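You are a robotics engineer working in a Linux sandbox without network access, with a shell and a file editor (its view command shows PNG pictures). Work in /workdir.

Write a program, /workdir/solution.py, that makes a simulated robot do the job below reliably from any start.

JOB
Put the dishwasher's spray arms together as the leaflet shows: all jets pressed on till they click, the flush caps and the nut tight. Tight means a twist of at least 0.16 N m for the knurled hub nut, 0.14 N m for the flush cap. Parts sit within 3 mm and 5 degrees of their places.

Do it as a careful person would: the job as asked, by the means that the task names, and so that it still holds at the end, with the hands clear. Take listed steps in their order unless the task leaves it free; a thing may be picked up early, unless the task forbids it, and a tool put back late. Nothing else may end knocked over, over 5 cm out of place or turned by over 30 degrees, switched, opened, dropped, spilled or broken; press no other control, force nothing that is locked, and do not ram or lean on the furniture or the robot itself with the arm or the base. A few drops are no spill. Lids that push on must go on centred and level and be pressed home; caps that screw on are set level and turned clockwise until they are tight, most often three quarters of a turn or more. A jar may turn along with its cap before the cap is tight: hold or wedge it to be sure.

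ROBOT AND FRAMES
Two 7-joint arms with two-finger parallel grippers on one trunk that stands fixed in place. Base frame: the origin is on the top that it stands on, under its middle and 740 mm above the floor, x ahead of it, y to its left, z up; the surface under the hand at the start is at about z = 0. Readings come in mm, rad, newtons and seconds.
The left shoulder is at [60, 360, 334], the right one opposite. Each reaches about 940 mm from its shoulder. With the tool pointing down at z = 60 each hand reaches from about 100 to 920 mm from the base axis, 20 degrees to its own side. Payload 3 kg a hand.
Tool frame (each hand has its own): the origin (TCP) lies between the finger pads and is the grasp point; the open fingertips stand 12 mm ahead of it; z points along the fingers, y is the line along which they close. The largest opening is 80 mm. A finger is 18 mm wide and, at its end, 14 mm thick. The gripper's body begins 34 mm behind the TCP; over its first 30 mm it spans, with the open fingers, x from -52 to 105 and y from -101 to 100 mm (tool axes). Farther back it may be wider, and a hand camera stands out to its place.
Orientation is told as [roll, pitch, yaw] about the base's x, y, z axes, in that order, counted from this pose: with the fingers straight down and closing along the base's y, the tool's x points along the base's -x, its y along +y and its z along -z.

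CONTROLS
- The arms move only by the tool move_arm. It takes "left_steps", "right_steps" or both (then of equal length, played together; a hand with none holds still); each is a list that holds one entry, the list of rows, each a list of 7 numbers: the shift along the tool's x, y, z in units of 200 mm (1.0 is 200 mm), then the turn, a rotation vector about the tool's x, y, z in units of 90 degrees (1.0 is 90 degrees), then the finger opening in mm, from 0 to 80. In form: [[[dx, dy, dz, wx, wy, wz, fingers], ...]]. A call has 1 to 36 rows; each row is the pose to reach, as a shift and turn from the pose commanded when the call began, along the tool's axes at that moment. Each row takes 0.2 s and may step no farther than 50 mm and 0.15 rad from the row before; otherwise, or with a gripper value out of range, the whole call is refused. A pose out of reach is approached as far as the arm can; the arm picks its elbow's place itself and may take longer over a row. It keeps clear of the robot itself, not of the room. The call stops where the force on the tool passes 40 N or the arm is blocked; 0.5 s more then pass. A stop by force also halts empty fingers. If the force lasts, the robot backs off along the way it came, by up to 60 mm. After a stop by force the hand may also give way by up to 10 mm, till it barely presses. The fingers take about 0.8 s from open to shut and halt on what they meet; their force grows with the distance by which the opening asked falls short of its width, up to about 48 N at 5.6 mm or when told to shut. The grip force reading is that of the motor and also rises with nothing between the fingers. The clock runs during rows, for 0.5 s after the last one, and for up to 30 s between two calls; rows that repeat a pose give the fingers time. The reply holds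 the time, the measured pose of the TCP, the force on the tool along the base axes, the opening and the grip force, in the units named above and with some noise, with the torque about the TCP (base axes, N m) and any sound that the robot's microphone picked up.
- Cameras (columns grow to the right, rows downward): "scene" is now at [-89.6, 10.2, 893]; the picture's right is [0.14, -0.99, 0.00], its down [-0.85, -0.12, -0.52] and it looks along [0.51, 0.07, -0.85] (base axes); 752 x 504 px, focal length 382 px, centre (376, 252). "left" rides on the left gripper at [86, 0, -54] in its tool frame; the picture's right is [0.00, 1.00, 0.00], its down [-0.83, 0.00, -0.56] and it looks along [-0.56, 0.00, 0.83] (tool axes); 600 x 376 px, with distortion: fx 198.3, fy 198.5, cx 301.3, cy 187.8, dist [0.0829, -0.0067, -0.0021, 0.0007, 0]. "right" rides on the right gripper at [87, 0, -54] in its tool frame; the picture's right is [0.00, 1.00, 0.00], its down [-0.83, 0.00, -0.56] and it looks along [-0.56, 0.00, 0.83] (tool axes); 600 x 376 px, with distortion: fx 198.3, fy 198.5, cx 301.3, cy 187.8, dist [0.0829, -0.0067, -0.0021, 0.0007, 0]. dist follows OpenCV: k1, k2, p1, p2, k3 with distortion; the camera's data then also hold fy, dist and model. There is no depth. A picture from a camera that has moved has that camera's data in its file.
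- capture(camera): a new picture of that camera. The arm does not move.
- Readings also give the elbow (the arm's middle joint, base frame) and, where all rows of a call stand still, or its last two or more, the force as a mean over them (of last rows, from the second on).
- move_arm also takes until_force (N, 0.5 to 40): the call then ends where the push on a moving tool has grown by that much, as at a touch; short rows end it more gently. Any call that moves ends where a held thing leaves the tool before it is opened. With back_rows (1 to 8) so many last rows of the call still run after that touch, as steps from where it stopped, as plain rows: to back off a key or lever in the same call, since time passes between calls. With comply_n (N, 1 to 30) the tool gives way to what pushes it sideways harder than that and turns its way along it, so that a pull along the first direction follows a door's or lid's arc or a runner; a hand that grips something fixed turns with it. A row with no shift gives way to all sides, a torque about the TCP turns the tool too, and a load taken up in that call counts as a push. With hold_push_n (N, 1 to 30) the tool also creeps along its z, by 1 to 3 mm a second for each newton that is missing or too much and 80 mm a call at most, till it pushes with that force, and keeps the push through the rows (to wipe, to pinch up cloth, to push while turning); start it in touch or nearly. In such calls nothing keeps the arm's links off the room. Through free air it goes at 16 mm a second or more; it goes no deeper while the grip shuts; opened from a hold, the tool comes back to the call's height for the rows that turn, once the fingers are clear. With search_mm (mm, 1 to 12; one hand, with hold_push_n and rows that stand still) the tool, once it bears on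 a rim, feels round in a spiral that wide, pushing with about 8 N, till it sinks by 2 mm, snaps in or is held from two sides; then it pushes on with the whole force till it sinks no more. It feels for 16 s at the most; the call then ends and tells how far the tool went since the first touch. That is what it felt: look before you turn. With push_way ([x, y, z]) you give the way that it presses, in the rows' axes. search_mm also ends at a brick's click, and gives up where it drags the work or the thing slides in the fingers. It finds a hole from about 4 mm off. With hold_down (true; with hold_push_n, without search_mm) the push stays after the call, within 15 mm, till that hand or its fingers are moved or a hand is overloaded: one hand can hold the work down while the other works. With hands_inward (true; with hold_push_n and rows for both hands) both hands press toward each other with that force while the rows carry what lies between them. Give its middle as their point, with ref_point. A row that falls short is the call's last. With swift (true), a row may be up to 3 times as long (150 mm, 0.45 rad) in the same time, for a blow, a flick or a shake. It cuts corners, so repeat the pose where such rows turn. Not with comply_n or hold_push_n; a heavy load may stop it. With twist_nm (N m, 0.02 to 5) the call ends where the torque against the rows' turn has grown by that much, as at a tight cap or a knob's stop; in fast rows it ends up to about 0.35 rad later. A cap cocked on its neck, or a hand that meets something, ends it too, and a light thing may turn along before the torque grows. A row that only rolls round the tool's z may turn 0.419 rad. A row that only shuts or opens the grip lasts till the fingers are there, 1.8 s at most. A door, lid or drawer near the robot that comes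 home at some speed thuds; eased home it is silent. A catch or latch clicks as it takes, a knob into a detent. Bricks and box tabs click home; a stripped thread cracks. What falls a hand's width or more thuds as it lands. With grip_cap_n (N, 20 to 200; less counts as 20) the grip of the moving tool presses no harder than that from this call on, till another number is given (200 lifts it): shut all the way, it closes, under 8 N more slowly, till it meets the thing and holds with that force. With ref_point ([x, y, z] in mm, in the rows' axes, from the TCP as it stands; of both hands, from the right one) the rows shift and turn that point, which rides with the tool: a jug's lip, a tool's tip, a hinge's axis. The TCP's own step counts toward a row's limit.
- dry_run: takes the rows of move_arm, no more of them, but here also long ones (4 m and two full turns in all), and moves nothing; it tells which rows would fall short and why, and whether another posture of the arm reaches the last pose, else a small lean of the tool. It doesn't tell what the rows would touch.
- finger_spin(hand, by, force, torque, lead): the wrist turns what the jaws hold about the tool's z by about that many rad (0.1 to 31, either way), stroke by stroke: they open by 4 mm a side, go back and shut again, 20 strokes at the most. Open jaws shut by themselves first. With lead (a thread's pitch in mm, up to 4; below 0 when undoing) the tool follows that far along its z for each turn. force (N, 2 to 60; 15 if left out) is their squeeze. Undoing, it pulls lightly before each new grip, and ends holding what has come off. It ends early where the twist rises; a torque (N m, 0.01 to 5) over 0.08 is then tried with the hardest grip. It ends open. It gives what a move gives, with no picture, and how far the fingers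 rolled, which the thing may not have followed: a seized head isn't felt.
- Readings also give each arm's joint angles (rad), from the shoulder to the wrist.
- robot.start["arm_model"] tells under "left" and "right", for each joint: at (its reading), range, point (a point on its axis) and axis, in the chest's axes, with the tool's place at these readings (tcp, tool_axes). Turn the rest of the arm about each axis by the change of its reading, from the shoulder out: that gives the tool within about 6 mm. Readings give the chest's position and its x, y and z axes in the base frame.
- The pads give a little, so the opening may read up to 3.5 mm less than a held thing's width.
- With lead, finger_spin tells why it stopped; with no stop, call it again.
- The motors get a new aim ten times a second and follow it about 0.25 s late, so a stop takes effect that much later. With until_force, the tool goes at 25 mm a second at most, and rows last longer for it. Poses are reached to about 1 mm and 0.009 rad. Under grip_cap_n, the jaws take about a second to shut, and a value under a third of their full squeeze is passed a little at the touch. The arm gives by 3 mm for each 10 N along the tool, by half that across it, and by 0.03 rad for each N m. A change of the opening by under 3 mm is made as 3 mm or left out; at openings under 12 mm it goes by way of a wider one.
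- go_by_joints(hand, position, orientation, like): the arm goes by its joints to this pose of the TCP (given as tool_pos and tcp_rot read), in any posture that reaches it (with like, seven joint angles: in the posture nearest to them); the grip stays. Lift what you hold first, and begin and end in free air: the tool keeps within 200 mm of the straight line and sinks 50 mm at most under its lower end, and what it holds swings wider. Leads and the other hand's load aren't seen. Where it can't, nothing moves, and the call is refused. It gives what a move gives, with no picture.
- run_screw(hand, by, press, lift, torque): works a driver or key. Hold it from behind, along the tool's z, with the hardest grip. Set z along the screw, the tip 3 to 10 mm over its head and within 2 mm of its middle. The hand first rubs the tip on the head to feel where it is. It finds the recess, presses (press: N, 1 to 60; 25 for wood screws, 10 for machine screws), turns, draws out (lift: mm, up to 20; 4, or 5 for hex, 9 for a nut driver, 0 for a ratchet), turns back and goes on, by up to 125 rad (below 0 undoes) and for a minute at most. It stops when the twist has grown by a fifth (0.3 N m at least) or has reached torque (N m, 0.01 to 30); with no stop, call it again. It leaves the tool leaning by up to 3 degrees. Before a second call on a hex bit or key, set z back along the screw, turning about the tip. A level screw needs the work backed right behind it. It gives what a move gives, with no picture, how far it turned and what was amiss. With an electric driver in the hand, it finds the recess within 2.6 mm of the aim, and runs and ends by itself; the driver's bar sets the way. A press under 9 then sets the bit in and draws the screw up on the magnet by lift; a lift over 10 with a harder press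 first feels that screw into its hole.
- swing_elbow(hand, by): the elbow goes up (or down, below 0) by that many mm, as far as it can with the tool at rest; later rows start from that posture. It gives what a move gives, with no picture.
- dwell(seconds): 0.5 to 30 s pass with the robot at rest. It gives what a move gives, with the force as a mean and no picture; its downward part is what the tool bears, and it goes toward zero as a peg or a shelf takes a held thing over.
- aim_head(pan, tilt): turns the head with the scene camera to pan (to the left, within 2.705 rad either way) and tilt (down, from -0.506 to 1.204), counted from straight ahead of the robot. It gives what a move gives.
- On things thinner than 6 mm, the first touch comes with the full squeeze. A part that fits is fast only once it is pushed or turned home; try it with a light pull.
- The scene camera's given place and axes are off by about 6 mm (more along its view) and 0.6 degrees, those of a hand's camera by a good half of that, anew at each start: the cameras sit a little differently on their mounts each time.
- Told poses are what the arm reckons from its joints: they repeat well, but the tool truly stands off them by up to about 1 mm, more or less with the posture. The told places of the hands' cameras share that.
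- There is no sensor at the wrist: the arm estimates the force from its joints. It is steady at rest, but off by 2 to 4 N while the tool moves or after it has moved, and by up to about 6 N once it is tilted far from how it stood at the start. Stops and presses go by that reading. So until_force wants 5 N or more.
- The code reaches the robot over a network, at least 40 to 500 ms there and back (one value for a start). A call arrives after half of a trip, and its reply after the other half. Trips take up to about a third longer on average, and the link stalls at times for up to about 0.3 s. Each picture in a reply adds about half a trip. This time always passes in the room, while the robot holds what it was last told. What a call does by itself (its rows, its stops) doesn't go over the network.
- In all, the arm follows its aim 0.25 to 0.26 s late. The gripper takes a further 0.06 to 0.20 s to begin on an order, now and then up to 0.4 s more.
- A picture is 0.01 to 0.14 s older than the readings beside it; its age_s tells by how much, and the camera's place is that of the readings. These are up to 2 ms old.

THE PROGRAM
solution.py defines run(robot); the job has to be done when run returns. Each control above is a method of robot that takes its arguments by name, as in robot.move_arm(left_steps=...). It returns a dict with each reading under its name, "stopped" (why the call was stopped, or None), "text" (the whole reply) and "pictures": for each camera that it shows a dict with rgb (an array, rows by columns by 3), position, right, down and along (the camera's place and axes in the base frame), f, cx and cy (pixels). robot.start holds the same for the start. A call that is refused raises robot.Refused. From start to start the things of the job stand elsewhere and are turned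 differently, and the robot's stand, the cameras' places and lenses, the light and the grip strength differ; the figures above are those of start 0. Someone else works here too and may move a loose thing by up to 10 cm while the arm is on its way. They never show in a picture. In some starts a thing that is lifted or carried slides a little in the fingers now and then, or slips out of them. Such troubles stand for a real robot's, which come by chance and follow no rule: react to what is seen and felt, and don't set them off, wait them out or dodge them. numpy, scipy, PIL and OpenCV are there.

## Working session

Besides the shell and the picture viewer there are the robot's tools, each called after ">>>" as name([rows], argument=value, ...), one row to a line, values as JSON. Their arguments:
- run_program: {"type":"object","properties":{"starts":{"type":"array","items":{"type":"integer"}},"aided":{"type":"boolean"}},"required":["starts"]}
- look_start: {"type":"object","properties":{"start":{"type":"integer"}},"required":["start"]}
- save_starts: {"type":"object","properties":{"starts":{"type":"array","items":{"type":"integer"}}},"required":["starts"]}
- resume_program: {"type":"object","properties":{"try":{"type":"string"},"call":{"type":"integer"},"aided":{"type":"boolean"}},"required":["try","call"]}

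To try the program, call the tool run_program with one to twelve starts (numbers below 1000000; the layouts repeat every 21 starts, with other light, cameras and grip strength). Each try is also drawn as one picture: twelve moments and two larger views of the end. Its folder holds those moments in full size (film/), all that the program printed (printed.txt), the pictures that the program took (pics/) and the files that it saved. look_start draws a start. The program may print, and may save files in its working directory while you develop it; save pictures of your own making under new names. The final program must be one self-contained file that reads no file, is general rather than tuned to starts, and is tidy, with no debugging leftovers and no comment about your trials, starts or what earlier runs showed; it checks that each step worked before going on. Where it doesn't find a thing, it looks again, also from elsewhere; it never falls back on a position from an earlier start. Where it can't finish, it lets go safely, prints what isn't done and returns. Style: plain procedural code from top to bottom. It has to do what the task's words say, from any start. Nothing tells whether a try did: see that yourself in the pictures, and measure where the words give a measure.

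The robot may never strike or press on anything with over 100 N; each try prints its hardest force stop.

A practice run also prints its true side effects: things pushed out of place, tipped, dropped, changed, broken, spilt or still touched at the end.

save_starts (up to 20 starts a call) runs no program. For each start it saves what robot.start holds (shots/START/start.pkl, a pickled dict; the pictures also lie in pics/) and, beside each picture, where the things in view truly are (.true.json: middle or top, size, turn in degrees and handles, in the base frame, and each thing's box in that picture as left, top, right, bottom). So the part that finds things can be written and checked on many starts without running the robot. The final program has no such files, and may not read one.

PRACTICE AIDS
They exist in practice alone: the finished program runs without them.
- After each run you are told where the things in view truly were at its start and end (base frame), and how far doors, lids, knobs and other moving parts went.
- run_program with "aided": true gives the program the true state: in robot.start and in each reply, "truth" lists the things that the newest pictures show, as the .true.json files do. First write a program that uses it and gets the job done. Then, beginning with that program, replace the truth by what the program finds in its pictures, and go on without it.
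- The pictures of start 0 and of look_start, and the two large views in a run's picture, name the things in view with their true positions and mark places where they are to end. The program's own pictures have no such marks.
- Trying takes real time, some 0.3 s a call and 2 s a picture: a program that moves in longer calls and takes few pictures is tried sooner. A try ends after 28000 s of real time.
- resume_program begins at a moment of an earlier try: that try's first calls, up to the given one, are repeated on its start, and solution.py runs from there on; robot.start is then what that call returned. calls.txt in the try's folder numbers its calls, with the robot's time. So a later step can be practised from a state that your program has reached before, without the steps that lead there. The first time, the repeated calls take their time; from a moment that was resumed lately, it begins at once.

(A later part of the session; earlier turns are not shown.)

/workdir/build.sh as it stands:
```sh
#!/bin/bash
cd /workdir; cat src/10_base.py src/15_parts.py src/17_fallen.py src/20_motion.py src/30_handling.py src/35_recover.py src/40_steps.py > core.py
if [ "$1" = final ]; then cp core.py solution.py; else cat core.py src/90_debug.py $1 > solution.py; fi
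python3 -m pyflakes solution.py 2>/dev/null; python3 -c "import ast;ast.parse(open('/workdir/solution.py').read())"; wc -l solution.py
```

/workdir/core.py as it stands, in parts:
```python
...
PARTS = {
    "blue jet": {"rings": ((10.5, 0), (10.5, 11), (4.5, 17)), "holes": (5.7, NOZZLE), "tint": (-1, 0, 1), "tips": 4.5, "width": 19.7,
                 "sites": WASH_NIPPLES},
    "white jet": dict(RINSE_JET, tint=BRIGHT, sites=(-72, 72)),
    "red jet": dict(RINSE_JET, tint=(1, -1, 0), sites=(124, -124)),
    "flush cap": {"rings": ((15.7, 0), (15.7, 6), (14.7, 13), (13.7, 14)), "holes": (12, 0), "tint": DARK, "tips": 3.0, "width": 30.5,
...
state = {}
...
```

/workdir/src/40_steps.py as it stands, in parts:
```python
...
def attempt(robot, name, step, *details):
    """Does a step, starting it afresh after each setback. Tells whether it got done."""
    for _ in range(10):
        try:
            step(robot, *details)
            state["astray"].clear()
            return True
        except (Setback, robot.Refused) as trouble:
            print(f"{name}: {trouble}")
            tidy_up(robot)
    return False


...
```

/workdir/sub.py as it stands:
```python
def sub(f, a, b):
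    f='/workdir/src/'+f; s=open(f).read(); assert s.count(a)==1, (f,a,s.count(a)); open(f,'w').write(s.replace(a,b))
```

```bash
cd /workdir && cat > /tmp/fix.py <<'E'
import sys,re; sys.path.insert(0,'/workdir')
from sub import sub
sub('40_steps.py','''    """Does a step, starting it afresh after each setback. Tells whether it got done."""
    for _ in range(10):
        try:
''','''    """Does a step, starting it afresh after each setback; after three, any part may have fallen. Tells whether it got done."""
    for setbacks in range(10):
        if setbacks >= 3:
            state["astray"].update(PARTS)
        try:
''')
E
python3 /tmp/fix.py && ./build.sh inject.py
```

```text
1479 solution.py
```

>>> run_program(starts=[70,73,75,76,77,78,79,80,81,82], aided=true)

```text
start 70: the program ran to its end; ended at 3135 s after 1851 calls; force stops 0; side effects: none; picture: runs/035_start70/film.png
truly, at the start (base frame, mm): wash arm middle [476.0, 122.0, 34.0], turned 89.0 degrees; hub seal middle [328.0, -260.0, 14.0], turned -90.0 degrees; rinse arm middle [440.0, -183.0, 15.0], turned -90.0 degrees; bearing washer middle [382.0, -260.0, 14.0], turned -90.0 degrees; knurled hub nut middle [440.0, -260.0, 11.0], turned -90.0 degrees; blue wash jet middle [325.0, 510.0, 13.0], turned -90.0 degrees; blue wash jet middle [324.0, 365.0, 9.0], turned 174.0 degrees; blue wash jet middle [383.0, 510.0, 13.0], turned -90.0 degrees; blue wash jet middle [397.0, 449.0, 13.0], turned -83.0 degrees; blue wash jet middle [440.0, 510.0, 13.0], turned -90.0 degrees; blue wash jet middle [564.0, 288.0, 9.0], turned 78.0 degrees; flush cap middle [500.0, -260.0, 11.0], turned -90.0 degrees; flush cap middle [558.0, -260.0, 11.0], turned -90.0 degrees; red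 rinse jet middle [498.0, 510.0, 13.0], turned -90.0 degrees; white rinse jet middle [529.0, 451.0, 13.0], turned -31.0 degrees; white rinse jet middle [555.0, 510.0, 13.0], turned -90.0 degrees
truly, at the end (base frame, mm): wash arm middle [471.0, 124.0, 34.0], turned 88.0 degrees; hub seal middle [355.0, -169.0, 18.0], turned -111.0 degrees; rinse arm middle [437.0, -184.0, 15.0], turned -90.0 degrees; bearing washer middle [380.0, -262.0, 14.0], turned -89.0 degrees; knurled hub nut middle [447.0, -263.0, 11.0], turned -91.0 degrees; blue wash jet middle [470.0, 54.0, 29.0], turned -91.0 degrees; blue wash jet middle [474.0, 236.0, 29.0], turned -99.0 degrees; blue wash jet middle [468.0, 13.0, 29.0], turned -90.0 degrees; blue wash jet middle [467.0, -29.0, 29.0], turned -82.0 degrees; blue wash jet middle [473.0, 194.0, 29.0], turned -91.0 degrees; blue wash jet middle [476.0, 278.0, 29.0], turned 78.0 degrees; flush cap middle [477.0, 332.0, 27.0], turned -91.0 degrees; flush cap middle [466.0, -83.0, 27.0], turned -91.0 degrees; white rinse jet middle [529.0, 451.0, 13.0], turned -31.0 degrees; red rinse jet middle [578.0, 453.0, 13.0], turned -162.0 degrees; grey arm tray middle [442.0, -227.0, 6.0], turned -90.0 degrees
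f=0.1
[ 3068.5 #1813] grasp  right hub seal [ 352.99 -171.38    2.  ] [ 350.12 -167.28   14.4 ] [-0.96  0.    0.  ] -> False 
[ 3075.7 #1816] lower  right [ 348.89 -174.24   54.03] [0.61 0.   0.  ] -> 0.17 p=[ 349.1 -174.3   54.2] F=[-1.8, 1.0, 0.2] Tz=-0.04 w=37.7 gf=0.0
[ 3079.2 #1818] lower  right [ 348.89 -174.24   14.4 ] [0.61 0.   0.  ] -> 24.90 p=[ 349.1 -174.9   39.3] F=[-1.0, 0.7, 1.0] Tz=-0.08 w=37.7 gf=0.0
[ 3080.2 #1819] grasp  right hub seal [ 352.99 -171.38    2.  ] [ 348.89 -174.24   14.4 ] [0.61 0.   0.  ] -> False 
[ 3086.2 #1822] lower  right [ 353.86 -166.45   54.03] [1.4 0.  0. ] -> -0.13 p=[ 353.2 -166.8   53.9] F=[0.5, 1.9, 0.3] Tz=0.06 w=42.5 gf=0.1
[ 3092.0 #1826] lower  right [ 353.86 -166.45   14.4 ] [1.4 0.  0. ] -> 17.80 p=[ 354.3 -166.5   32.2] F=[-0.3, 0.2, 1.4] Tz=-0.19 w=42.5 gf=0.1
[ 3093.0 #1827] grasp  right hub seal [ 352.99 -171.38    2.  ] [ 353.86 -166.45   14.4 ] [1.4 0.  0. ] -> False 
[ 3100.2 #1830] lower  right [ 357.91 -172.25   54.03] [-0.18  0.    0.  ] -> 0.07 p=[ 357.9 -171.5   54.1] F=[0.2, -2.2, 1.0] Tz=0.0 w=26.6 gf=0.0
[ 3104.6 #1833] lower  right [ 357.91 -172.25   14.4 ] [-0.18  0.    0.  ] -> 24.60 p=[ 358.2 -172.4   39. ] F=[-3.4, -0.8, 0.6] Tz=-0.08 w=26.6 gf=0.0
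[ 3105.6 #1834] grasp  right hub seal [ 352.99 -171.38    2.  ] [ 357.91 -172.25   14.4 ] [-0.18  0.    0.  ] -> False 
[ 3111.6 #1837] lower  right [ 355.85 -175.48   54.03] [-0.96  0.    0.  ] -> -0.13 p=[ 355.8 -175.3   53.9] F=[-0.9, -0.9, 0.4] Tz=0.0 w=37.7 gf=0.0
[ 3115.6 #1839] lower  right [ 355.85 -175.48   14.4 ] [-0.96  0.    0.  ] -> 17.60 p=[ 356.6 -175.4   32. ] F=[0.2, 1.2, 0.8] Tz=-0.09 w=37.7 gf=0.1
[ 3116.5 #1840] grasp  right hub seal [ 352.99 -171.38    2.  ] [ 355.85 -175.48   14.4 ] [-0.96  0.    0.  ] -> False 
[ 3123.8 #1843] lower  right [ 357.09 -168.51   54.03] [0.61 0.   0.  ] -> -0.23 p=[ 358.  -168.5   53.8] F=[0.0, 0.1, 0.1] Tz=0.04 w=37.7 gf=0.0
[ 3130.2 #1848] lower  right [ 357.09 -168.51   14.4 ] [0.61 0.   0.  ] -> 24.90 p=[ 357.7 -168.6   39.3] F=[0.6, 1.2, -0.7] Tz=0.01 w=37.7 gf=0.0
[ 3131.2 #1849] grasp  right hub seal [ 352.99 -171.38    2.  ] [ 357.09 -168.51   14.4 ] [0.61 0.   0.  ] -> False 
put on the hub seal: the fingers find no room beside the hub seal
Not done: put on the hub seal; put on the rinse arm; put on the washer; put on the hub nut; tighten the hub nut; press on the white jet at -72 mm; press on the white jet at 72 mm; press on the red jet at 124 mm; press on the red jet at -124 mm

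start 73: the program ran to its end; ended at 1637 s after 1068 calls; force stops 0; side effects: none; picture: runs/035_start73/film.png
truly, at the start (base frame, mm): wash arm middle [452.0, 121.0, 34.0], turned -85.0 degrees; hub seal middle [363.0, -264.0, 14.0], turned -92.0 degrees; rinse arm middle [477.0, -190.0, 15.0], turned -92.0 degrees; bearing washer middle [417.0, -265.0, 14.0], turned -92.0 degrees; knurled hub nut middle [475.0, -267.0, 11.0], turned -92.0 degrees; blue wash jet middle [325.0, 510.0, 13.0], turned -90.0 degrees; blue wash jet middle [323.0, 368.0, 9.0], turned 30.0 degrees; blue wash jet middle [383.0, 510.0, 13.0], turned -90.0 degrees; blue wash jet middle [369.0, 452.0, 13.0], turned 142.0 degrees; blue wash jet middle [440.0, 510.0, 13.0], turned -90.0 degrees; blue wash jet middle [517.0, 408.0, 13.0], turned 179.0 degrees; flush cap middle [534.0, -269.0, 11.0], turned -92.0 degrees; flush cap middle [592.0, -270.0, 11.0], turned -92.0 degrees; red rinse jet middle [498.0, 510.0, 13.0], turned -90.0 degrees; white rinse jet middle [403.0, 404.0, 13.0], turned -153.0 degrees; white rinse jet middle [555.0, 510.0, 13.0], turned -90.0 degrees
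truly, at the end (base frame, mm): wash arm middle [452.0, 121.0, 34.0], turned -85.0 degrees; rinse arm middle [452.0, 122.0, 43.0], turned -86.0 degrees; bearing washer middle [451.0, 122.0, 50.0], turned -91.0 degrees; knurled hub nut middle [452.0, 121.0, 59.0], turned -92.0 degrees; blue wash jet middle [443.0, 233.0, 29.0], turned -90.0 degrees; blue wash jet middle [439.0, 275.0, 29.0], turned 116.0 degrees; blue wash jet middle [461.0, 10.0, 29.0], turned -91.0 degrees; blue wash jet middle [464.0, -32.0, 29.0], turned 141.0 degrees; blue wash jet middle [457.0, 52.0, 29.0], turned -91.0 degrees; blue wash jet middle [446.0, 191.0, 29.0], turned 179.0 degrees; flush cap middle [468.0, -86.0, 27.0], turned -93.0 degrees; flush cap middle [435.0, 329.0, 27.0], turned -98.0 degrees; red rinse jet middle [575.0, 131.0, 56.0], turned -90.0 degrees; white rinse jet middle [380.0, 116.0, 56.0], turned -152.0 degrees; white rinse jet middle [523.0, 127.0, 56.0], turned -90.0 degrees; red rinse jet middle [328.0, 112.0, 56.0], turned -179.0 degrees
truly, parts that move: salad spinner lid turns from 0 (shut) to 105 (open) degrees: -0 at the start, -0 to -0 on the way, -0 at the end
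 7.98] [-1.    0.01 -0.02] -> None 
[ 1569.6 #1025] fit [340.9 -14.3   9.2] [121.   4.] score 0.55
[ 1569.6 #1025] fit [338.1 -24.   26.4] [-115.   10.] score 0.15
[ 1569.6 #1025] examine  left red jet [334.42 -17.8    0.  ] -> (([340.91 -14.26   9.22],[0. 0. 1.])) TRUE [([340.0, -15.0, 9.0], 0)]
[ 1569.6 #1025] stand_up  left red jet [595.29 326.21   9.96] [-0.07  1.   -0.01] -> [340.91 -14.26   9.22] 
[ 1569.6 #1025] recover  left red jet -> [340.91 -14.26   9.22] 
[ 1579.3 #1031] closer red jet [341.19 -14.3    0.  ] tri [341.35 -14.3   -0.4 ] 0.09
[ 1583.1 #1032] lower  left [341.19 -14.3   37.4 ] [0. 0. 0.] -> 0.60 p=[341.6 -14.   38. ] F=[1.0, -0.5, 0.0] Tz=0.29 w=25.5 gf=0.1
[ 1587.1 #1037] closer red jet [341.19 -14.3    0.  ] tri [340.91 -14.1    0.35] 0.22
[ 1589.6 #1038] lower  left [341.19 -14.3   16.9 ] [0. 0. 0.] -> -0.50 p=[340.6 -14.1  16.4] F=[0.3, -1.1, 0.2] Tz=0.17 w=25.5 gf=0.1
[ 1590.8 #1039] fingers  left 0 -> None p=[340.6 -14.1  16.5] F=[0.4, -1.1, 0.4] Tz=0.17 w=17.3 gf=48.9
[ 1590.8 #1039] grasp  left red jet [341.19 -14.3    0.  ] [341.19 -14.3   16.9 ] [0. 0. 0.] -> True 
[ 1590.8 #1039] take  left red jet -> left 
[ 1594.2 #1042] HELD red rinse jet true-assumed [-1.6 -0.4 -0.5] tilt 1
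[ 1594.2 #1042] locate_arm  left 0 -> ({..},{..}) arm=[453.  122.1] 94.6
[ 1596.5 #1044] HELD red rinse jet true-assumed [244.5  19.3 -60.7] tilt 0
[ 1596.5 #1044] check_load {..} left -> None 
[ 1604.2 #1047] lower  right [582.09 138.7   81.91] [0.   0.2  0.45] -> 0.19 p=[581.4 138.5  82.1] F=[3.5, 0.4, -1.8] Tz=0.33 w=0.0 gf=37.7
[ 1607.3 #1048] lower  left [328.77 112.77  74.5 ] [0. 0. 0.] -> 0.20 p=[328.1 113.   74.7] F=[0.7, -0.3, 0.3] Tz=0.21 w=17.3 gf=49.4
[ 1608.3 #1050] HELD red rinse jet true-assumed [-1.4 -0.9 -0.3] tilt 0
[ 1610.5 #1051] lower  left [328.77 112.77  65.5 ] [0. 0. 0.] -> 0.20 p=[328.8 112.9  65.7] F=[1.4, -0.3, 0.5] Tz=0.31 w=17.3 gf=48.5
[ 1615.3 #1056] EVENT {'heard': 'snap'} [329.7, 110.8, 63.0] [-2.9, -0.2, 24.4] 17.3
[ 1616.3 #1057] press  left {'left': '1.00', 'right': '0.98'} -> True p=[328.8 112.4  64.7] F=[1.7, -0.5, 0.5] Tz=0.06 w=17.3 gf=49.6
[ 1617.9 #1058] fingers  left 25.30 -> None p=[328.8 112.4  64.7] F=[0.9, -0.6, 0.8] Tz=0.06 w=25.2 gf=0.0
[ 1623.8 #1062] locate_arm  left 0 -> ({..},{..}) arm=[453.2 122.1] 94.6
[ 1633.9 #1067] JOINTS left [0.325, -0.456, -0.981, 2.663, -0.524, 0.815, -0.232] -> [-0.707, -0.271, 0.094, 2.69, 0.033, 0.719, -0.644] [385.7, 591.1, 219.9] None
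The spray arms are assembled.

start 75: the program ran to its end; ended at 2023 s after 1223 calls; force stops 1, the hardest at 40 N; side effects: none; picture: runs/035_start75/film.png
truly, at the start (base frame, mm): wash arm middle [492.0, 120.0, 34.0], turned -91.0 degrees; hub seal middle [361.0, -264.0, 14.0], turned -87.0 degrees; rinse arm middle [469.0, -182.0, 15.0], turned -87.0 degrees; bearing washer middle [415.0, -262.0, 14.0], turned -87.0 degrees; knurled hub nut middle [473.0, -259.0, 11.0], turned -87.0 degrees; blue wash jet middle [325.0, 510.0, 13.0], turned -90.0 degrees; blue wash jet middle [394.0, 459.0, 13.0], turned 30.0 degrees; blue wash jet middle [383.0, 510.0, 13.0], turned -90.0 degrees; blue wash jet middle [576.0, 270.0, 9.0], turned -134.0 degrees; blue wash jet middle [440.0, 510.0, 13.0], turned -90.0 degrees; blue wash jet middle [440.0, 440.0, 13.0], turned -90.0 degrees; flush cap middle [533.0, -256.0, 11.0], turned -87.0 degrees; flush cap middle [591.0, -254.0, 11.0], turned -87.0 degrees; red rinse jet middle [498.0, 510.0, 13.0], turned -90.0 degrees; white rinse jet middle [335.0, 366.0, 9.0], turned 175.0 degrees; white rinse jet middle [555.0, 510.0, 13.0], turned -90.0 degrees
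truly, at the end (base frame, mm): wash arm middle [489.0, 120.0, 34.0], turned -92.0 degrees; rinse arm middle [488.0, 120.0, 43.0], turned -92.0 degrees; bearing washer middle [488.0, 120.0, 50.0], turned -176.0 degrees; knurled hub nut middle [489.0, 120.0, 59.0], turned -88.0 degrees; blue wash jet middle [493.0, 232.0, 29.0], turned -91.0 degrees; blue wash jet middle [483.0, -34.0, 29.0], turned 29.0 degrees; blue wash jet middle [491.0, 190.0, 29.0], turned -90.0 degrees; blue wash jet middle [494.0, 274.0, 29.0], turned -135.0 degrees; blue wash jet middle [486.0, 50.0, 29.0], turned -90.0 degrees; blue wash jet middle [485.0, 8.0, 29.0], turned -91.0 degrees; flush cap middle [481.0, -88.0, 27.0], turned -88.0 degrees; flush cap middle [496.0, 328.0, 27.0], turned -88.0 degrees; red rinse jet middle [612.0, 115.0, 56.0], turned -90.0 degrees; white rinse jet middle [416.0, 123.0, 56.0], turned -96.0 degrees; white rinse jet middle [560.0, 117.0, 56.0], turned -89.0 degrees; red rinse jet middle [364.0, 125.0, 56.0], turned 134.0 degrees
truly, parts that move: burger press plunger slides from 0 (shut) to 85 (open) mm: -0 at the start, -0 to -0 on the way, -0 at the end
[-0.99 -0.02 -0.14] -> None 
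[ 1953.8 #1181] fit [356.6 -17.9   8. ] [-20.   2.] score 0.54
[ 1953.8 #1181] fit [352.4 -28.1  23.2] [175. 102.] score 0.14
[ 1953.8 #1181] examine  left red jet [353.47 -19.85   0.  ] -> (([356.61 -17.94   7.97],[0. 0. 1.])) TRUE [([356.0, -17.0, 9.0], 0)]
[ 1953.8 #1181] stand_up  left red jet [539.74 538.48  14.5 ] [-0.38 -0.92 -0.01] -> [356.61 -17.94   7.97] 
[ 1953.8 #1181] recover  left red jet -> [356.61 -17.94   7.97] 
[ 1964.1 #1187] closer red jet [357.16 -17.32   0.  ] tri [356.8  -17.35   0.31] 0.19
[ 1968.1 #1188] lower  left [357.16 -17.32  37.4 ] [0. 0. 0.] -> 0.00 p=[358.4 -17.5  37.4] F=[1.6, -0.7, -1.5] Tz=0.16 w=25.6 gf=0.0
[ 1972.3 #1193] closer red jet [357.16 -17.32   0.  ] tri [356.78 -17.33   0.34] 0.19
[ 1975.3 #1194] lower  left [357.16 -17.32  16.9 ] [0. 0. 0.] -> 0.10 p=[357.4 -18.2  17. ] F=[0.0, 1.2, -0.6] Tz=0.26 w=25.6 gf=0.1
[ 1976.5 #1195] fingers  left 0 -> None p=[357.4 -18.3  17.1] F=[-0.1, 1.2, -0.5] Tz=0.26 w=17.5 gf=36.1
[ 1976.5 #1195] grasp  left red jet [357.16 -17.32   0.  ] [357.16 -17.32  16.9 ] [0. 0. 0.] -> True 
[ 1976.5 #1195] take  left red jet -> left 
[ 1980.1 #1198] HELD red rinse jet true-assumed [123.7  -5.2 -43.8] tilt 0
[ 1980.1 #1198] locate_arm  left 0 -> ({..},{..}) arm=[489.8 119.9] 87.5
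[ 1982.6 #1200] HELD red rinse jet true-assumed [247.9  -9.8 -60.2] tilt 0
[ 1982.6 #1200] check_load {..} left -> None 
[ 1990.8 #1203] lower  right [619.06 121.73  81.91] [0.   0.2  0.45] -> -0.21 p=[619.9 121.8  81.7] F=[-1.1, 0.4, 1.1] Tz=-0.15 w=0.0 gf=27.8
[ 1994.0 #1204] lower  left [366.11 125.07  75.1 ] [0. 0. 0.] -> 0.40 p=[366.6 125.2  75.5] F=[2.2, -1.0, 0.0] Tz=0.05 w=17.5 gf=36.1
[ 1995.0 #1206] HELD red rinse jet true-assumed [-1.6 -0.4 -0.2] tilt 0
[ 1997.5 #1207] lower  left [366.11 125.07  66.1 ] [0. 0. 0.] -> 0.00 p=[366.2 125.2  66.1] F=[1.7, -0.9, -0.3] Tz=0.34 w=17.5 gf=36.2
[ 2000.6 #1210] EVENT {'heard': 'snap'} [366.5, 124.4, 64.2] [0.6, -0.5, 14.3] 17.5
[ 2001.6 #1211] press  left {'left': '1.00', 'right': '0.98'} -> True p=[365.7 125.   65. ] F=[2.5, -0.9, -0.7] Tz=0.25 w=17.5 gf=36.1
[ 2003.4 #1212] fingers  left 25.50 -> None p=[365.7 125.1  65.4] F=[1.5, -0.6, -0.9] Tz=0.23 w=25.6 gf=0.1
[ 2009.4 #1216] locate_arm  left 0 -> ({..},{..}) arm=[489.6 119.8] 87.5
[ 2019.5 #1221] JOINTS left [0.237, -0.408, -0.881, 2.672, -0.449, 0.785, -0.272] -> [-0.634, -0.272, 0.031, 2.693, 0.007, 0.714, -0.611] [388.2, 587.0, 219.9] None
The spray arms are assembled.

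start 76: the program ran to its end; ended at 2267 s after 1485 calls; force stops 2, the hardest at 40 N; side effects: none; picture: runs/035_start76/film.png
truly, at the start (base frame, mm): wash arm middle [425.0, 9.0, 34.0], turned -95.0 degrees; hub seal middle [377.0, -372.0, 14.0], turned -89.0 degrees; rinse arm middle [487.0, -293.0, 15.0], turned -89.0 degrees; bearing washer middle [431.0, -371.0, 14.0], turned -89.0 degrees; knurled hub nut middle [489.0, -370.0, 11.0], turned -89.0 degrees; blue wash jet middle [339.0, 413.0, 13.0], turned -88.0 degrees; blue wash jet middle [407.0, 348.0, 13.0], turned 157.0 degrees; blue wash jet middle [396.0, 415.0, 13.0], turned -88.0 degrees; blue wash jet middle [455.0, 281.0, 9.0], turned 146.0 degrees; blue wash jet middle [453.0, 418.0, 13.0], turned -88.0 degrees; blue wash jet middle [597.0, 252.0, 9.0], turned -11.0 degrees; flush cap middle [549.0, -368.0, 11.0], turned -89.0 degrees; flush cap middle [607.0, -367.0, 11.0], turned -89.0 degrees; red rinse jet middle [511.0, 420.0, 13.0], turned -88.0 degrees; white rinse jet middle [558.0, 225.0, 9.0], turned 116.0 degrees; white rinse jet middle [568.0, 423.0, 13.0], turned -88.0 degrees
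truly, at the end (base frame, mm): wash arm middle [413.0, 13.0, 34.0], turned -97.0 degrees; rinse arm middle [413.0, 13.0, 43.0], turned -97.0 degrees; bearing washer middle [413.0, 13.0, 50.0], turned 4.0 degrees; knurled hub nut middle [413.0, 13.0, 59.0], turned -86.0 degrees; blue wash jet middle [404.0, -56.0, 29.0], turned -89.0 degrees; blue wash jet middle [393.0, -139.0, 29.0], turned 154.0 degrees; blue wash jet middle [399.0, -98.0, 29.0], turned -89.0 degrees; blue wash jet middle [422.0, 83.0, 29.0], turned -125.0 degrees; blue wash jet middle [428.0, 124.0, 29.0], turned -89.0 degrees; blue wash jet middle [433.0, 166.0, 29.0], turned -13.0 degrees; flush cap middle [386.0, -193.0, 27.0], turned -74.0 degrees; flush cap middle [440.0, 220.0, 27.0], turned -90.0 degrees; red rinse jet middle [536.0, -2.0, 56.0], turned -81.0 degrees; white rinse jet middle [485.0, 5.0, 56.0], turned 116.0 degrees; white rinse jet middle [342.0, 22.0, 56.0], turned -85.0 degrees; red rinse jet middle [290.0, 29.0, 56.0], turned -154.0 degrees
arm=[413.9  13.1] 82.5
[ 2198.2 #1437] ===== press on the red jet at -124 mm (cpu 176)
[ 2203.8 #1440] JOINTS right [0.234, -0.546, -0.599, 2.848, -0.426, 0.806, 0.017] -> [-0.335, -0.469, 0.035, 2.864, 0.019, 0.749, -0.312] [383.8, -461.8, 220.4] None
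[ 2205.3 #1442] locate_arm  left 0 -> ({..},{..}) arm=[414.1  12.9] 82.5
[ 2208.7 #1445] SWING left [0.005, 0.009, 0.953, 2.714, -0.007, 0.424, 0.965] -> [0.005, 0.009, 0.951, 2.714, -0.009, 0.422, 0.965] [291.5, 28.4, 125.9]
[ 2215.9 #1451] closer red jet [499.31 348.79   4.  ] tri [499.03 348.75   4.59] 0.21
[ 2219.3 #1452] lower  left [499.31 348.79  41.4 ] [0. 0. 0.] -> 0.90 p=[499.9 349.2  42.3] F=[-0.4, 2.2, 0.7] Tz=0.06 w=25.5 gf=0.1
[ 2222.8 #1457] closer red jet [499.31 348.79   4.  ] tri [499.19 348.81   4.22] 0.28
[ 2225.2 #1458] lower  left [499.31 348.79  20.9 ] [0. 0. 0.] -> 0.40 p=[499.  348.6  21.3] F=[-0.5, 3.0, 0.8] Tz=-0.09 w=25.5 gf=0.0
[ 2226.2 #1459] fingers  left 0 -> None p=[499.  348.5  21.3] F=[-0.4, 3.0, 0.9] Tz=-0.1 w=17.4 gf=37.3
[ 2226.2 #1459] grasp  left red jet [499.31 348.79   4.  ] [499.31 348.79  20.9 ] [0. 0. 0.] -> True 
[ 2226.2 #1459] take  left red jet -> left 
[ 2230.2 #1462] HELD red rinse jet true-assumed [123.  -14.8 -44.4] tilt 0
[ 2230.2 #1462] locate_arm  left 0 -> ({..},{..}) arm=[414.   13.2] 82.6
[ 2232.9 #1464] HELD red rinse jet true-assumed [244.  -30.1 -59.4] tilt 0
[ 2232.9 #1464] check_load {..} left -> None 
[ 2241.0 #1467] lower  right [542.42   4.74  81.91] [0.   0.2  0.45] -> 0.09 p=[542.5   4.5  82. ] F=[-3.3, 1.6, 4.7] Tz=-0.24 w=0.0 gf=28.9
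[ 2243.9 #1468] lower  left [290.63  28.7   75.3 ] [0. 0. 0.] -> 0.00 p=[290.6  28.2  75.3] F=[0.6, 1.9, 1.2] Tz=-0.01 w=17.4 gf=36.8
[ 2245.6 #1471] HELD red rinse jet true-assumed [245.  -30.4 -10. ] tilt 0
[ 2247.6 #1472] lower  left [290.63  28.7   66.3 ] [0. 0. 0.] -> -0.30 p=[290.8  28.3  66. ] F=[0.1, 2.5, 1.7] Tz=-0.04 w=17.4 gf=37.2
[ 2249.3 #1474] EVENT {'heard': 'snap'} [290.3, 28.3, 64.8] [-4.4, 3.5, 14.5] 17.4
[ 2250.2 #1475] press  left {'left': '1.00', 'right': '0.98'} -> True p=[290.3  29.1  65.6] F=[1.5, 2.6, 0.9] Tz=0.05 w=17.4 gf=36.9
[ 2251.8 #1476] fingers  left 25.40 -> None p=[290.4  29.1  66.7] F=[-0.9, 2.2, 1.1] Tz=0.01 w=25.2 gf=0.0
[ 2257.4 #1480] locate_arm  left 0 -> ({..},{..}) arm=[414.2  13.1] 82.6
[ 2260.7 #1483] SWING left [0.129, 0.01, 0.829, 2.723, -0.016, 0.405, 0.979] -> [0.127, 0.014, 0.827, 2.719, -0.019, 0.407, 0.977] [291.5, 28.6, 124.1]
The spray arms are assembled.

start 77: the program ran to its end; ended at 1669 s after 1209 calls; force stops 0; side effects: none; picture: runs/035_start77/film.png
truly, at the start (base frame, mm): wash arm middle [464.0, 110.0, 34.0], turned -87.0 degrees; hub seal middle [345.0, -273.0, 14.0], turned -90.0 degrees; rinse arm middle [457.0, -196.0, 15.0], turned -90.0 degrees; bearing washer middle [399.0, -273.0, 14.0], turned -90.0 degrees; knurled hub nut middle [457.0, -273.0, 11.0], turned -90.0 degrees; blue wash jet middle [330.0, 538.0, 13.0], turned -88.0 degrees; blue wash jet middle [327.0, 431.0, 13.0], turned 144.0 degrees; blue wash jet middle [387.0, 539.0, 13.0], turned -88.0 degrees; blue wash jet middle [580.0, 307.0, 9.0], turned 178.0 degrees; blue wash jet middle [445.0, 541.0, 13.0], turned -88.0 degrees; blue wash jet middle [444.0, 444.0, 13.0], turned 24.0 degrees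; flush cap middle [517.0, -273.0, 11.0], turned -90.0 degrees; flush cap middle [575.0, -274.0, 11.0], turned -90.0 degrees; red rinse jet middle [502.0, 543.0, 13.0], turned -88.0 degrees; white rinse jet middle [365.0, 379.0, 9.0], turned -89.0 degrees; white rinse jet middle [560.0, 545.0, 13.0], turned -88.0 degrees
truly, at the end (base frame, mm): wash arm middle [466.0, 108.0, 34.0], turned -87.0 degrees; rinse arm middle [466.0, 108.0, 43.0], turned 93.0 degrees; bearing washer middle [466.0, 108.0, 50.0], turned -89.0 degrees; knurled hub nut middle [466.0, 108.0, 59.0], turned -87.0 degrees; blue wash jet middle [471.0, 38.0, 29.0], turned -87.0 degrees; blue wash jet middle [473.0, -4.0, 29.0], turned 144.0 degrees; blue wash jet middle [462.0, 178.0, 29.0], turned -87.0 degrees; blue wash jet middle [457.0, 262.0, 29.0], turned 179.0 degrees; blue wash jet middle [460.0, 220.0, 29.0], turned -87.0 degrees; blue wash jet middle [475.0, -45.0, 29.0], turned 25.0 degrees; flush cap middle [479.0, -99.0, 27.0], turned -90.0 degrees; flush cap middle [454.0, 316.0, 27.0], turned -89.0 degrees; red rinse jet middle [590.0, 115.0, 56.0], turned -89.0 degrees; white rinse jet middle [394.0, 104.0, 56.0], turned -89.0 degrees; white rinse jet middle [538.0, 112.0, 56.0], turned -88.0 degrees; red rinse jet middle [342.0, 102.0, 56.0], turned 167.0 degrees
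5.6 ] [0. 0. 0.] -> 0.30 p=[589.6 114.7  65.9] F=[-1.3, 0.1, 1.3] Tz=0.03 w=17.3 gf=43.7
[ 1602.2 #1154] EVENT {'heard': 'snap'} [590.3, 113.1, 64.6] [-8.4, 3.0, 25.6] 17.3
[ 1602.9 #1155] press  left {'left': '1.00', 'right': '0.98'} -> True p=[589.3 114.7  65.5] F=[-2.0, 0.4, -0.1] Tz=-0.12 w=17.3 gf=42.7
[ 1604.1 #1156] fingers  left 25.30 -> None p=[589.4 114.6  65.7] F=[-2.0, 0.4, 0.9] Tz=-0.1 w=25.4 gf=0.0
[ 1609.4 #1160] locate_arm  left 0 -> ({..},{..}) arm=[466.1 108.5] 93.1
[ 1611.1 #1162] ===== press on the red jet at -124 mm (cpu 142)
[ 1614.3 #1165] locate_arm  left 0 -> ({..},{..}) arm=[466.  108.4] 93.1
[ 1625.6 #1177] closer red jet [551.39 355.49   0.  ] tri [550.96 355.54   0.48] 0.13
[ 1628.8 #1178] lower  left [551.39 355.49  37.4 ] [0. 0. 0.] -> 0.40 p=[551.6 355.7  37.8] F=[-1.9, 0.5, 1.1] Tz=0.06 w=25.4 gf=0.0
[ 1628.8 #1179] closer red jet [551.39 355.49   0.  ] tri [550.89 355.45   0.71] 0.22
[ 1630.9 #1180] lower  left [551.39 355.49  16.9 ] [0. 0. 0.] -> -0.20 p=[550.8 355.5  16.7] F=[-2.8, 0.6, 0.7] Tz=-0.08 w=25.4 gf=0.0
[ 1631.8 #1181] fingers  left 0 -> None p=[550.8 355.4  16.7] F=[-2.7, 0.8, 1.1] Tz=-0.09 w=17.3 gf=42.8
[ 1631.8 #1181] grasp  left red jet [551.39 355.49   0.  ] [551.39 355.49  16.9 ] [0. 0. 0.] -> True 
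[ 1631.8 #1181] take  left red jet -> left 
[ 1635.3 #1184] HELD red rinse jet true-assumed [124.3   7.1 -45.3] tilt 0
[ 1635.3 #1184] locate_arm  left 0 -> ({..},{..}) arm=[466.3 107.9] 93.1
[ 1637.0 #1186] HELD red rinse jet true-assumed [246.6  13.5 -59.5] tilt 0
[ 1637.0 #1186] check_load {..} left -> None 
[ 1643.8 #1189] lower  right [595.53 121.32  81.91] [0.   0.2  0.45] -> 0.59 p=[596.  121.4  82.5] F=[1.2, 0.4, -0.6] Tz=0.32 w=0.0 gf=29.7
[ 1646.7 #1190] lower  left [341.82 101.68  74.7 ] [0. 0. 0.] -> -0.10 p=[341.5 101.7  74.6] F=[-1.5, 0.4, 1.0] Tz=0.2 w=17.3 gf=42.9
[ 1646.7 #1191] HELD red rinse jet true-assumed [247.9  13.2  -9.9] tilt 0
[ 1648.4 #1192] lower  left [341.82 101.68  65.7 ] [0. 0. 0.] -> 0.20 p=[341.8 102.2  65.9] F=[-1.2, 0.3, 1.5] Tz=0.18 w=17.3 gf=43.0
[ 1653.6 #1199] EVENT {'heard': 'snap'} [342.4, 99.4, 62.6] [-7.7, 0.4, 30.8] 17.3
[ 1655.1 #1200] press  left {'left': '1.00', 'right': '0.98'} -> True p=[341.5 101.1  66. ] F=[-0.8, 0.7, -1.2] Tz=-0.13 w=17.3 gf=43.1
[ 1656.1 #1201] fingers  left 25.30 -> None p=[341.5 101.2  67. ] F=[-0.6, 0.8, -0.3] Tz=-0.19 w=25.4 gf=0.0
[ 1661.3 #1205] locate_arm  left 0 -> ({..},{..}) arm=[466.  108.2] 93.1
The spray arms are assembled.

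start 78: the program ran to its end; ended at 1937 s after 1354 calls; force stops 0; side effects: none; picture: runs/035_start78/film.png
truly, at the start (base frame, mm): wash arm middle [447.0, 17.0, 34.0], turned -95.0 degrees; hub seal middle [328.0, -360.0, 14.0], turned -90.0 degrees; rinse arm middle [440.0, -283.0, 15.0], turned -90.0 degrees; bearing washer middle [382.0, -360.0, 14.0], turned -90.0 degrees; knurled hub nut middle [440.0, -360.0, 11.0], turned -90.0 degrees; blue wash jet middle [325.0, 410.0, 13.0], turned -90.0 degrees; blue wash jet middle [440.0, 278.0, 9.0], turned 170.0 degrees; blue wash jet middle [382.0, 410.0, 13.0], turned -90.0 degrees; blue wash jet middle [421.0, 356.0, 13.0], turned -69.0 degrees; blue wash jet middle [440.0, 410.0, 13.0], turned -90.0 degrees; blue wash jet middle [574.0, 230.0, 9.0], turned 60.0 degrees; flush cap middle [500.0, -360.0, 11.0], turned -90.0 degrees; flush cap middle [558.0, -360.0, 11.0], turned -90.0 degrees; red rinse jet middle [497.0, 410.0, 13.0], turned -90.0 degrees; white rinse jet middle [532.0, 279.0, 9.0], turned -16.0 degrees; white rinse jet middle [555.0, 410.0, 13.0], turned -90.0 degrees
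truly, at the end (base frame, mm): wash arm middle [449.0, 17.0, 34.0], turned -95.0 degrees; rinse arm middle [448.0, 17.0, 43.0], turned -96.0 degrees; bearing washer middle [449.0, 17.0, 50.0], turned -139.0 degrees; knurled hub nut middle [449.0, 17.0, 59.0], turned -77.0 degrees; blue wash jet middle [460.0, 129.0, 29.0], turned -91.0 degrees; blue wash jet middle [439.0, -94.0, 29.0], turned -101.0 degrees; blue wash jet middle [456.0, 87.0, 29.0], turned -91.0 degrees; blue wash jet middle [435.0, -136.0, 29.0], turned -156.0 degrees; blue wash jet middle [443.0, -52.0, 29.0], turned -91.0 degrees; blue wash jet middle [464.0, 171.0, 29.0], turned 59.0 degrees; flush cap middle [430.0, -190.0, 27.0], turned -90.0 degrees; flush cap middle [469.0, 224.0, 27.0], turned -90.0 degrees; red rinse jet middle [325.0, 30.0, 56.0], turned -90.0 degrees; white rinse jet middle [520.0, 10.0, 56.0], turned 75.0 degrees; white rinse jet middle [377.0, 24.0, 56.0], turned -90.0 degrees; red rinse jet middle [572.0, 5.0, 56.0], turned -27.0 degrees
=0.25 w=17.1 gf=40.3
[ 1866.5 #1298] fingers  left 25.10 -> None p=[574.    4.9  66.1] F=[1.3, -0.9, -0.2] Tz=0.23 w=25.2 gf=0.1
[ 1871.8 #1302] locate_arm  left 0 -> ({..},{..}) arm=[451.   17.5] 84.0
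[ 1873.7 #1304] ===== press on the red jet at -124 mm (cpu 101)
[ 1877.8 #1307] locate_arm  left 0 -> ({..},{..}) arm=[451.3  17.5] 84.0
[ 1880.8 #1310] SWING left [-0.138, 0.098, 0.991, 2.649, -0.185, 0.445, 1.014] -> [-0.138, 0.101, 0.99, 2.646, -0.187, 0.45, 1.012] [328.2, 31.3, 125.5]
[ 1886.7 #1316] closer red jet [499.95 410.31   4.  ] tri [499.98 409.73   5.03] 0.86
[ 1889.9 #1317] lower  left [499.95 410.31  41.4 ] [0. 0. 0.] -> 0.00 p=[499.5 409.2  41.4] F=[0.4, 1.8, 1.5] Tz=0.13 w=25.2 gf=0.1
[ 1893.2 #1322] closer red jet [499.95 410.31   4.  ] tri [500.17 410.03   4.24] 1.26
[ 1895.5 #1323] lower  left [499.95 410.31  20.9 ] [0. 0. 0.] -> 0.20 p=[500.  410.7  21.1] F=[-0.6, 1.2, 1.5] Tz=0.3 w=25.2 gf=0.0
[ 1896.6 #1324] fingers  left 0 -> None p=[500.  410.6  21. ] F=[-0.6, 1.2, 1.4] Tz=0.27 w=17.4 gf=41.0
[ 1896.6 #1324] grasp  left red jet [499.95 410.31   4.  ] [499.95 410.31  20.9 ] [0. 0. 0.] -> True 
[ 1896.6 #1324] take  left red jet -> left 
[ 1900.8 #1327] HELD red rinse jet true-assumed [-1.7 -0.5 -0.2] tilt 0
[ 1900.8 #1327] locate_arm  left 0 -> ({..},{..}) arm=[451.1  17.5] 84.0
[ 1902.6 #1329] HELD red rinse jet true-assumed [-1.5  0.   0.7] tilt 0
[ 1902.6 #1329] check_load {..} left -> None 
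[ 1909.7 #1332] lower  right [579.87  12.29  81.91] [0.   0.2  0.45] -> -0.51 p=[580.   11.8  81.4] F=[-1.4, 1.2, -0.4] Tz=0.01 w=0.0 gf=32.0
[ 1912.8 #1333] lower  left [327.7   29.86  75.  ] [0. 0. 0.] -> -0.20 p=[327.3  29.5  74.8] F=[0.2, 0.0, 0.0] Tz=0.27 w=17.4 gf=41.0
[ 1915.3 #1337] HELD red rinse jet true-assumed [-2.6 -0.4  0.4] tilt 0
[ 1917.1 #1338] lower  left [327.7   29.86  66.  ] [0. 0. 0.] -> 0.30 p=[327.9  30.1  66.3] F=[1.1, 0.0, 1.1] Tz=0.31 w=17.4 gf=41.3
[ 1921.2 #1343] EVENT {'heard': 'snap'} [328.1, 28.5, 63.5] [-0.8, 1.6, 23.7] 17.4
[ 1922.0 #1344] press  left {'left': '1.00', 'right': '0.98'} -> True p=[327.4  29.9  65.7] F=[0.2, -0.1, -0.8] Tz=0.2 w=17.4 gf=40.6
[ 1923.0 #1345] fingers  left 25.40 -> None p=[327.4  29.8  66.7] F=[-0.3, 0.0, -0.3] Tz=0.21 w=25.2 gf=0.1
[ 1928.6 #1349] locate_arm  left 0 -> ({..},{..}) arm=[451.3  17.5] 84.0
[ 1931.7 #1352] SWING left [0.021, 0.086, 0.841, 2.648, -0.155, 0.44, 1.004] -> [0.021, 0.087, 0.841, 2.646, -0.154, 0.443, 1.0] [328.2, 29.8, 124.8]
The spray arms are assembled.

start 79: the program ran to its end; ended at 1981 s after 1214 calls; force stops 0; side effects: none; picture: runs/035_start79/film.png
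truly, at the start (base frame, mm): wash arm middle [457.0, 16.0, 34.0], turned -90.0 degrees; hub seal middle [360.0, -371.0, 14.0], turned -90.0 degrees; rinse arm middle [472.0, -294.0, 15.0], turned -90.0 degrees; bearing washer middle [414.0, -371.0, 14.0], turned -90.0 degrees; knurled hub nut middle [472.0, -371.0, 11.0], turned -90.0 degrees; blue wash jet middle [352.0, 430.0, 13.0], turned -83.0 degrees; blue wash jet middle [531.0, 151.0, 9.0], turned -10.0 degrees; blue wash jet middle [409.0, 437.0, 13.0], turned -83.0 degrees; blue wash jet middle [386.0, 353.0, 13.0], turned -83.0 degrees; blue wash jet middle [466.0, 445.0, 13.0], turned -83.0 degrees; blue wash jet middle [432.0, 280.0, 9.0], turned -70.0 degrees; flush cap middle [532.0, -372.0, 11.0], turned -90.0 degrees; flush cap middle [590.0, -372.0, 11.0], turned -90.0 degrees; red rinse jet middle [523.0, 452.0, 13.0], turned -83.0 degrees; white rinse jet middle [593.0, 220.0, 9.0], turned 15.0 degrees; white rinse jet middle [580.0, 459.0, 13.0], turned -83.0 degrees
truly, at the end (base frame, mm): wash arm middle [455.0, 12.0, 34.0], turned -91.0 degrees; rinse arm middle [454.0, 12.0, 43.0], turned -91.0 degrees; bearing washer middle [454.0, 12.0, 50.0], turned -91.0 degrees; knurled hub nut middle [455.0, 12.0, 59.0], turned -92.0 degrees; blue wash jet middle [456.0, 82.0, 29.0], turned -84.0 degrees; blue wash jet middle [457.0, 166.0, 29.0], turned -12.0 degrees; blue wash jet middle [453.0, -58.0, 29.0], turned -83.0 degrees; blue wash jet middle [452.0, -142.0, 29.0], turned -84.0 degrees; blue wash jet middle [457.0, 124.0, 29.0], turned -84.0 degrees; blue wash jet middle [452.0, -100.0, 29.0], turned -71.0 degrees; flush cap middle [451.0, -196.0, 27.0], turned -91.0 degrees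; flush cap middle [458.0, 220.0, 27.0], turned -91.0 degrees; red rinse jet middle [578.0, 11.0, 56.0], turned -83.0 degrees; white rinse jet middle [526.0, 11.0, 56.0], turned 15.0 degrees; white rinse jet middle [382.0, 13.0, 56.0], turned 56.0 degrees; red rinse jet middle [330.0, 14.0, 56.0], turned 119.0 degrees
.14  65.2 ] [0. 0. 0.] -> -0.60 p=[576.9   9.8  64.6] F=[-0.7, 0.1, 2.6] Tz=0.15 w=17.5 gf=42.2
[ 1890.0 #1153] EVENT {'heard': 'snap'} [577.2, 8.2, 64.1] [-6.3, 2.1, 22.0] 17.5
[ 1891.1 #1154] press  left {'left': '1.00', 'right': '0.98'} -> True p=[577.3  10.8  63.8] F=[0.3, 0.9, -0.4] Tz=-0.01 w=17.5 gf=41.7
[ 1892.4 #1155] fingers  left 25.50 -> None p=[577.3  10.5  64. ] F=[-0.8, 0.1, 0.4] Tz=-0.01 w=25.5 gf=0.0
[ 1897.9 #1159] locate_arm  left 0 -> ({..},{..}) arm=[454.   11.8] 88.5
[ 1900.1 #1161] ===== press on the red jet at -124 mm (cpu 89)
[ 1905.0 #1164] locate_arm  left 0 -> ({..},{..}) arm=[454.1  12. ] 88.4
[ 1928.3 #1182] closer red jet [575.85 175.3    0.  ] tri [575.66 175.11   0.49] 0.29
[ 1933.1 #1183] lower  left [575.85 175.3   37.4 ] [0. 0. 0.] -> 0.30 p=[576.8 176.3  37.7] F=[0.2, -0.5, 0.3] Tz=0.04 w=25.5 gf=0.0
[ 1934.1 #1185] closer red jet [575.85 175.3    0.  ] tri [575.35 175.01   0.96] 0.26
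[ 1936.7 #1186] lower  left [575.85 175.3   16.9 ] [0. 0. 0.] -> -0.40 p=[576.1 174.6  16.5] F=[0.8, 0.0, 0.2] Tz=0.25 w=25.5 gf=0.0
[ 1937.9 #1187] fingers  left 0 -> None p=[576.  174.7  16.6] F=[0.8, -0.2, -0.5] Tz=0.25 w=17.3 gf=42.1
[ 1937.9 #1187] grasp  left red jet [575.85 175.3    0.  ] [575.85 175.3   16.9 ] [0. 0. 0.] -> True 
[ 1937.9 #1187] take  left red jet -> left 
[ 1941.3 #1190] HELD red rinse jet true-assumed [124.1  -0.5 -44.9] tilt 0
[ 1941.3 #1190] locate_arm  left 0 -> ({..},{..}) arm=[454.   12.2] 88.4
[ 1943.5 #1192] HELD red rinse jet true-assumed [248.   -5.4 -60.9] tilt 0
[ 1943.5 #1192] check_load {..} left -> None 
[ 1952.8 #1195] lower  right [583.46  18.21  81.91] [0.   0.2  0.45] -> 0.09 p=[584.   18.6  82. ] F=[1.1, -0.2, 3.0] Tz=0.17 w=0.0 gf=32.5
[ 1956.1 #1196] lower  left [330.2   13.22  74.6 ] [0. 0. 0.] -> -0.50 p=[330.3  13.   74.1] F=[1.1, -1.8, 0.8] Tz=0.26 w=17.3 gf=41.7
[ 1956.1 #1197] HELD red rinse jet true-assumed [247.9  -2.1 -10.5] tilt 0
[ 1958.3 #1198] lower  left [330.2   13.22  65.6 ] [0. 0. 0.] -> 0.50 p=[330.   12.8  66.1] F=[0.3, 0.0, 1.6] Tz=0.07 w=17.3 gf=42.4
[ 1964.2 #1204] EVENT {'heard': 'snap'} [330.1, 12.2, 64.3] [-5.1, 4.8, 28.8] 17.3
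[ 1965.2 #1205] press  left {'left': '1.00', 'right': '0.98'} -> True p=[329.7  13.3  65.5] F=[0.1, -1.1, -0.5] Tz=0.05 w=17.3 gf=42.2
[ 1966.4 #1206] fingers  left 25.30 -> None p=[329.8  13.3  65.5] F=[0.6, -0.7, -0.8] Tz=0.04 w=25.3 gf=0.0
[ 1972.1 #1210] locate_arm  left 0 -> ({..},{..}) arm=[454.1  11.9] 88.5
The spray arms are assembled.

start 80: the program ran to its end; ended at 1874 s after 1268 calls; force stops 0; side effects: none; picture: runs/035_start80/film.png
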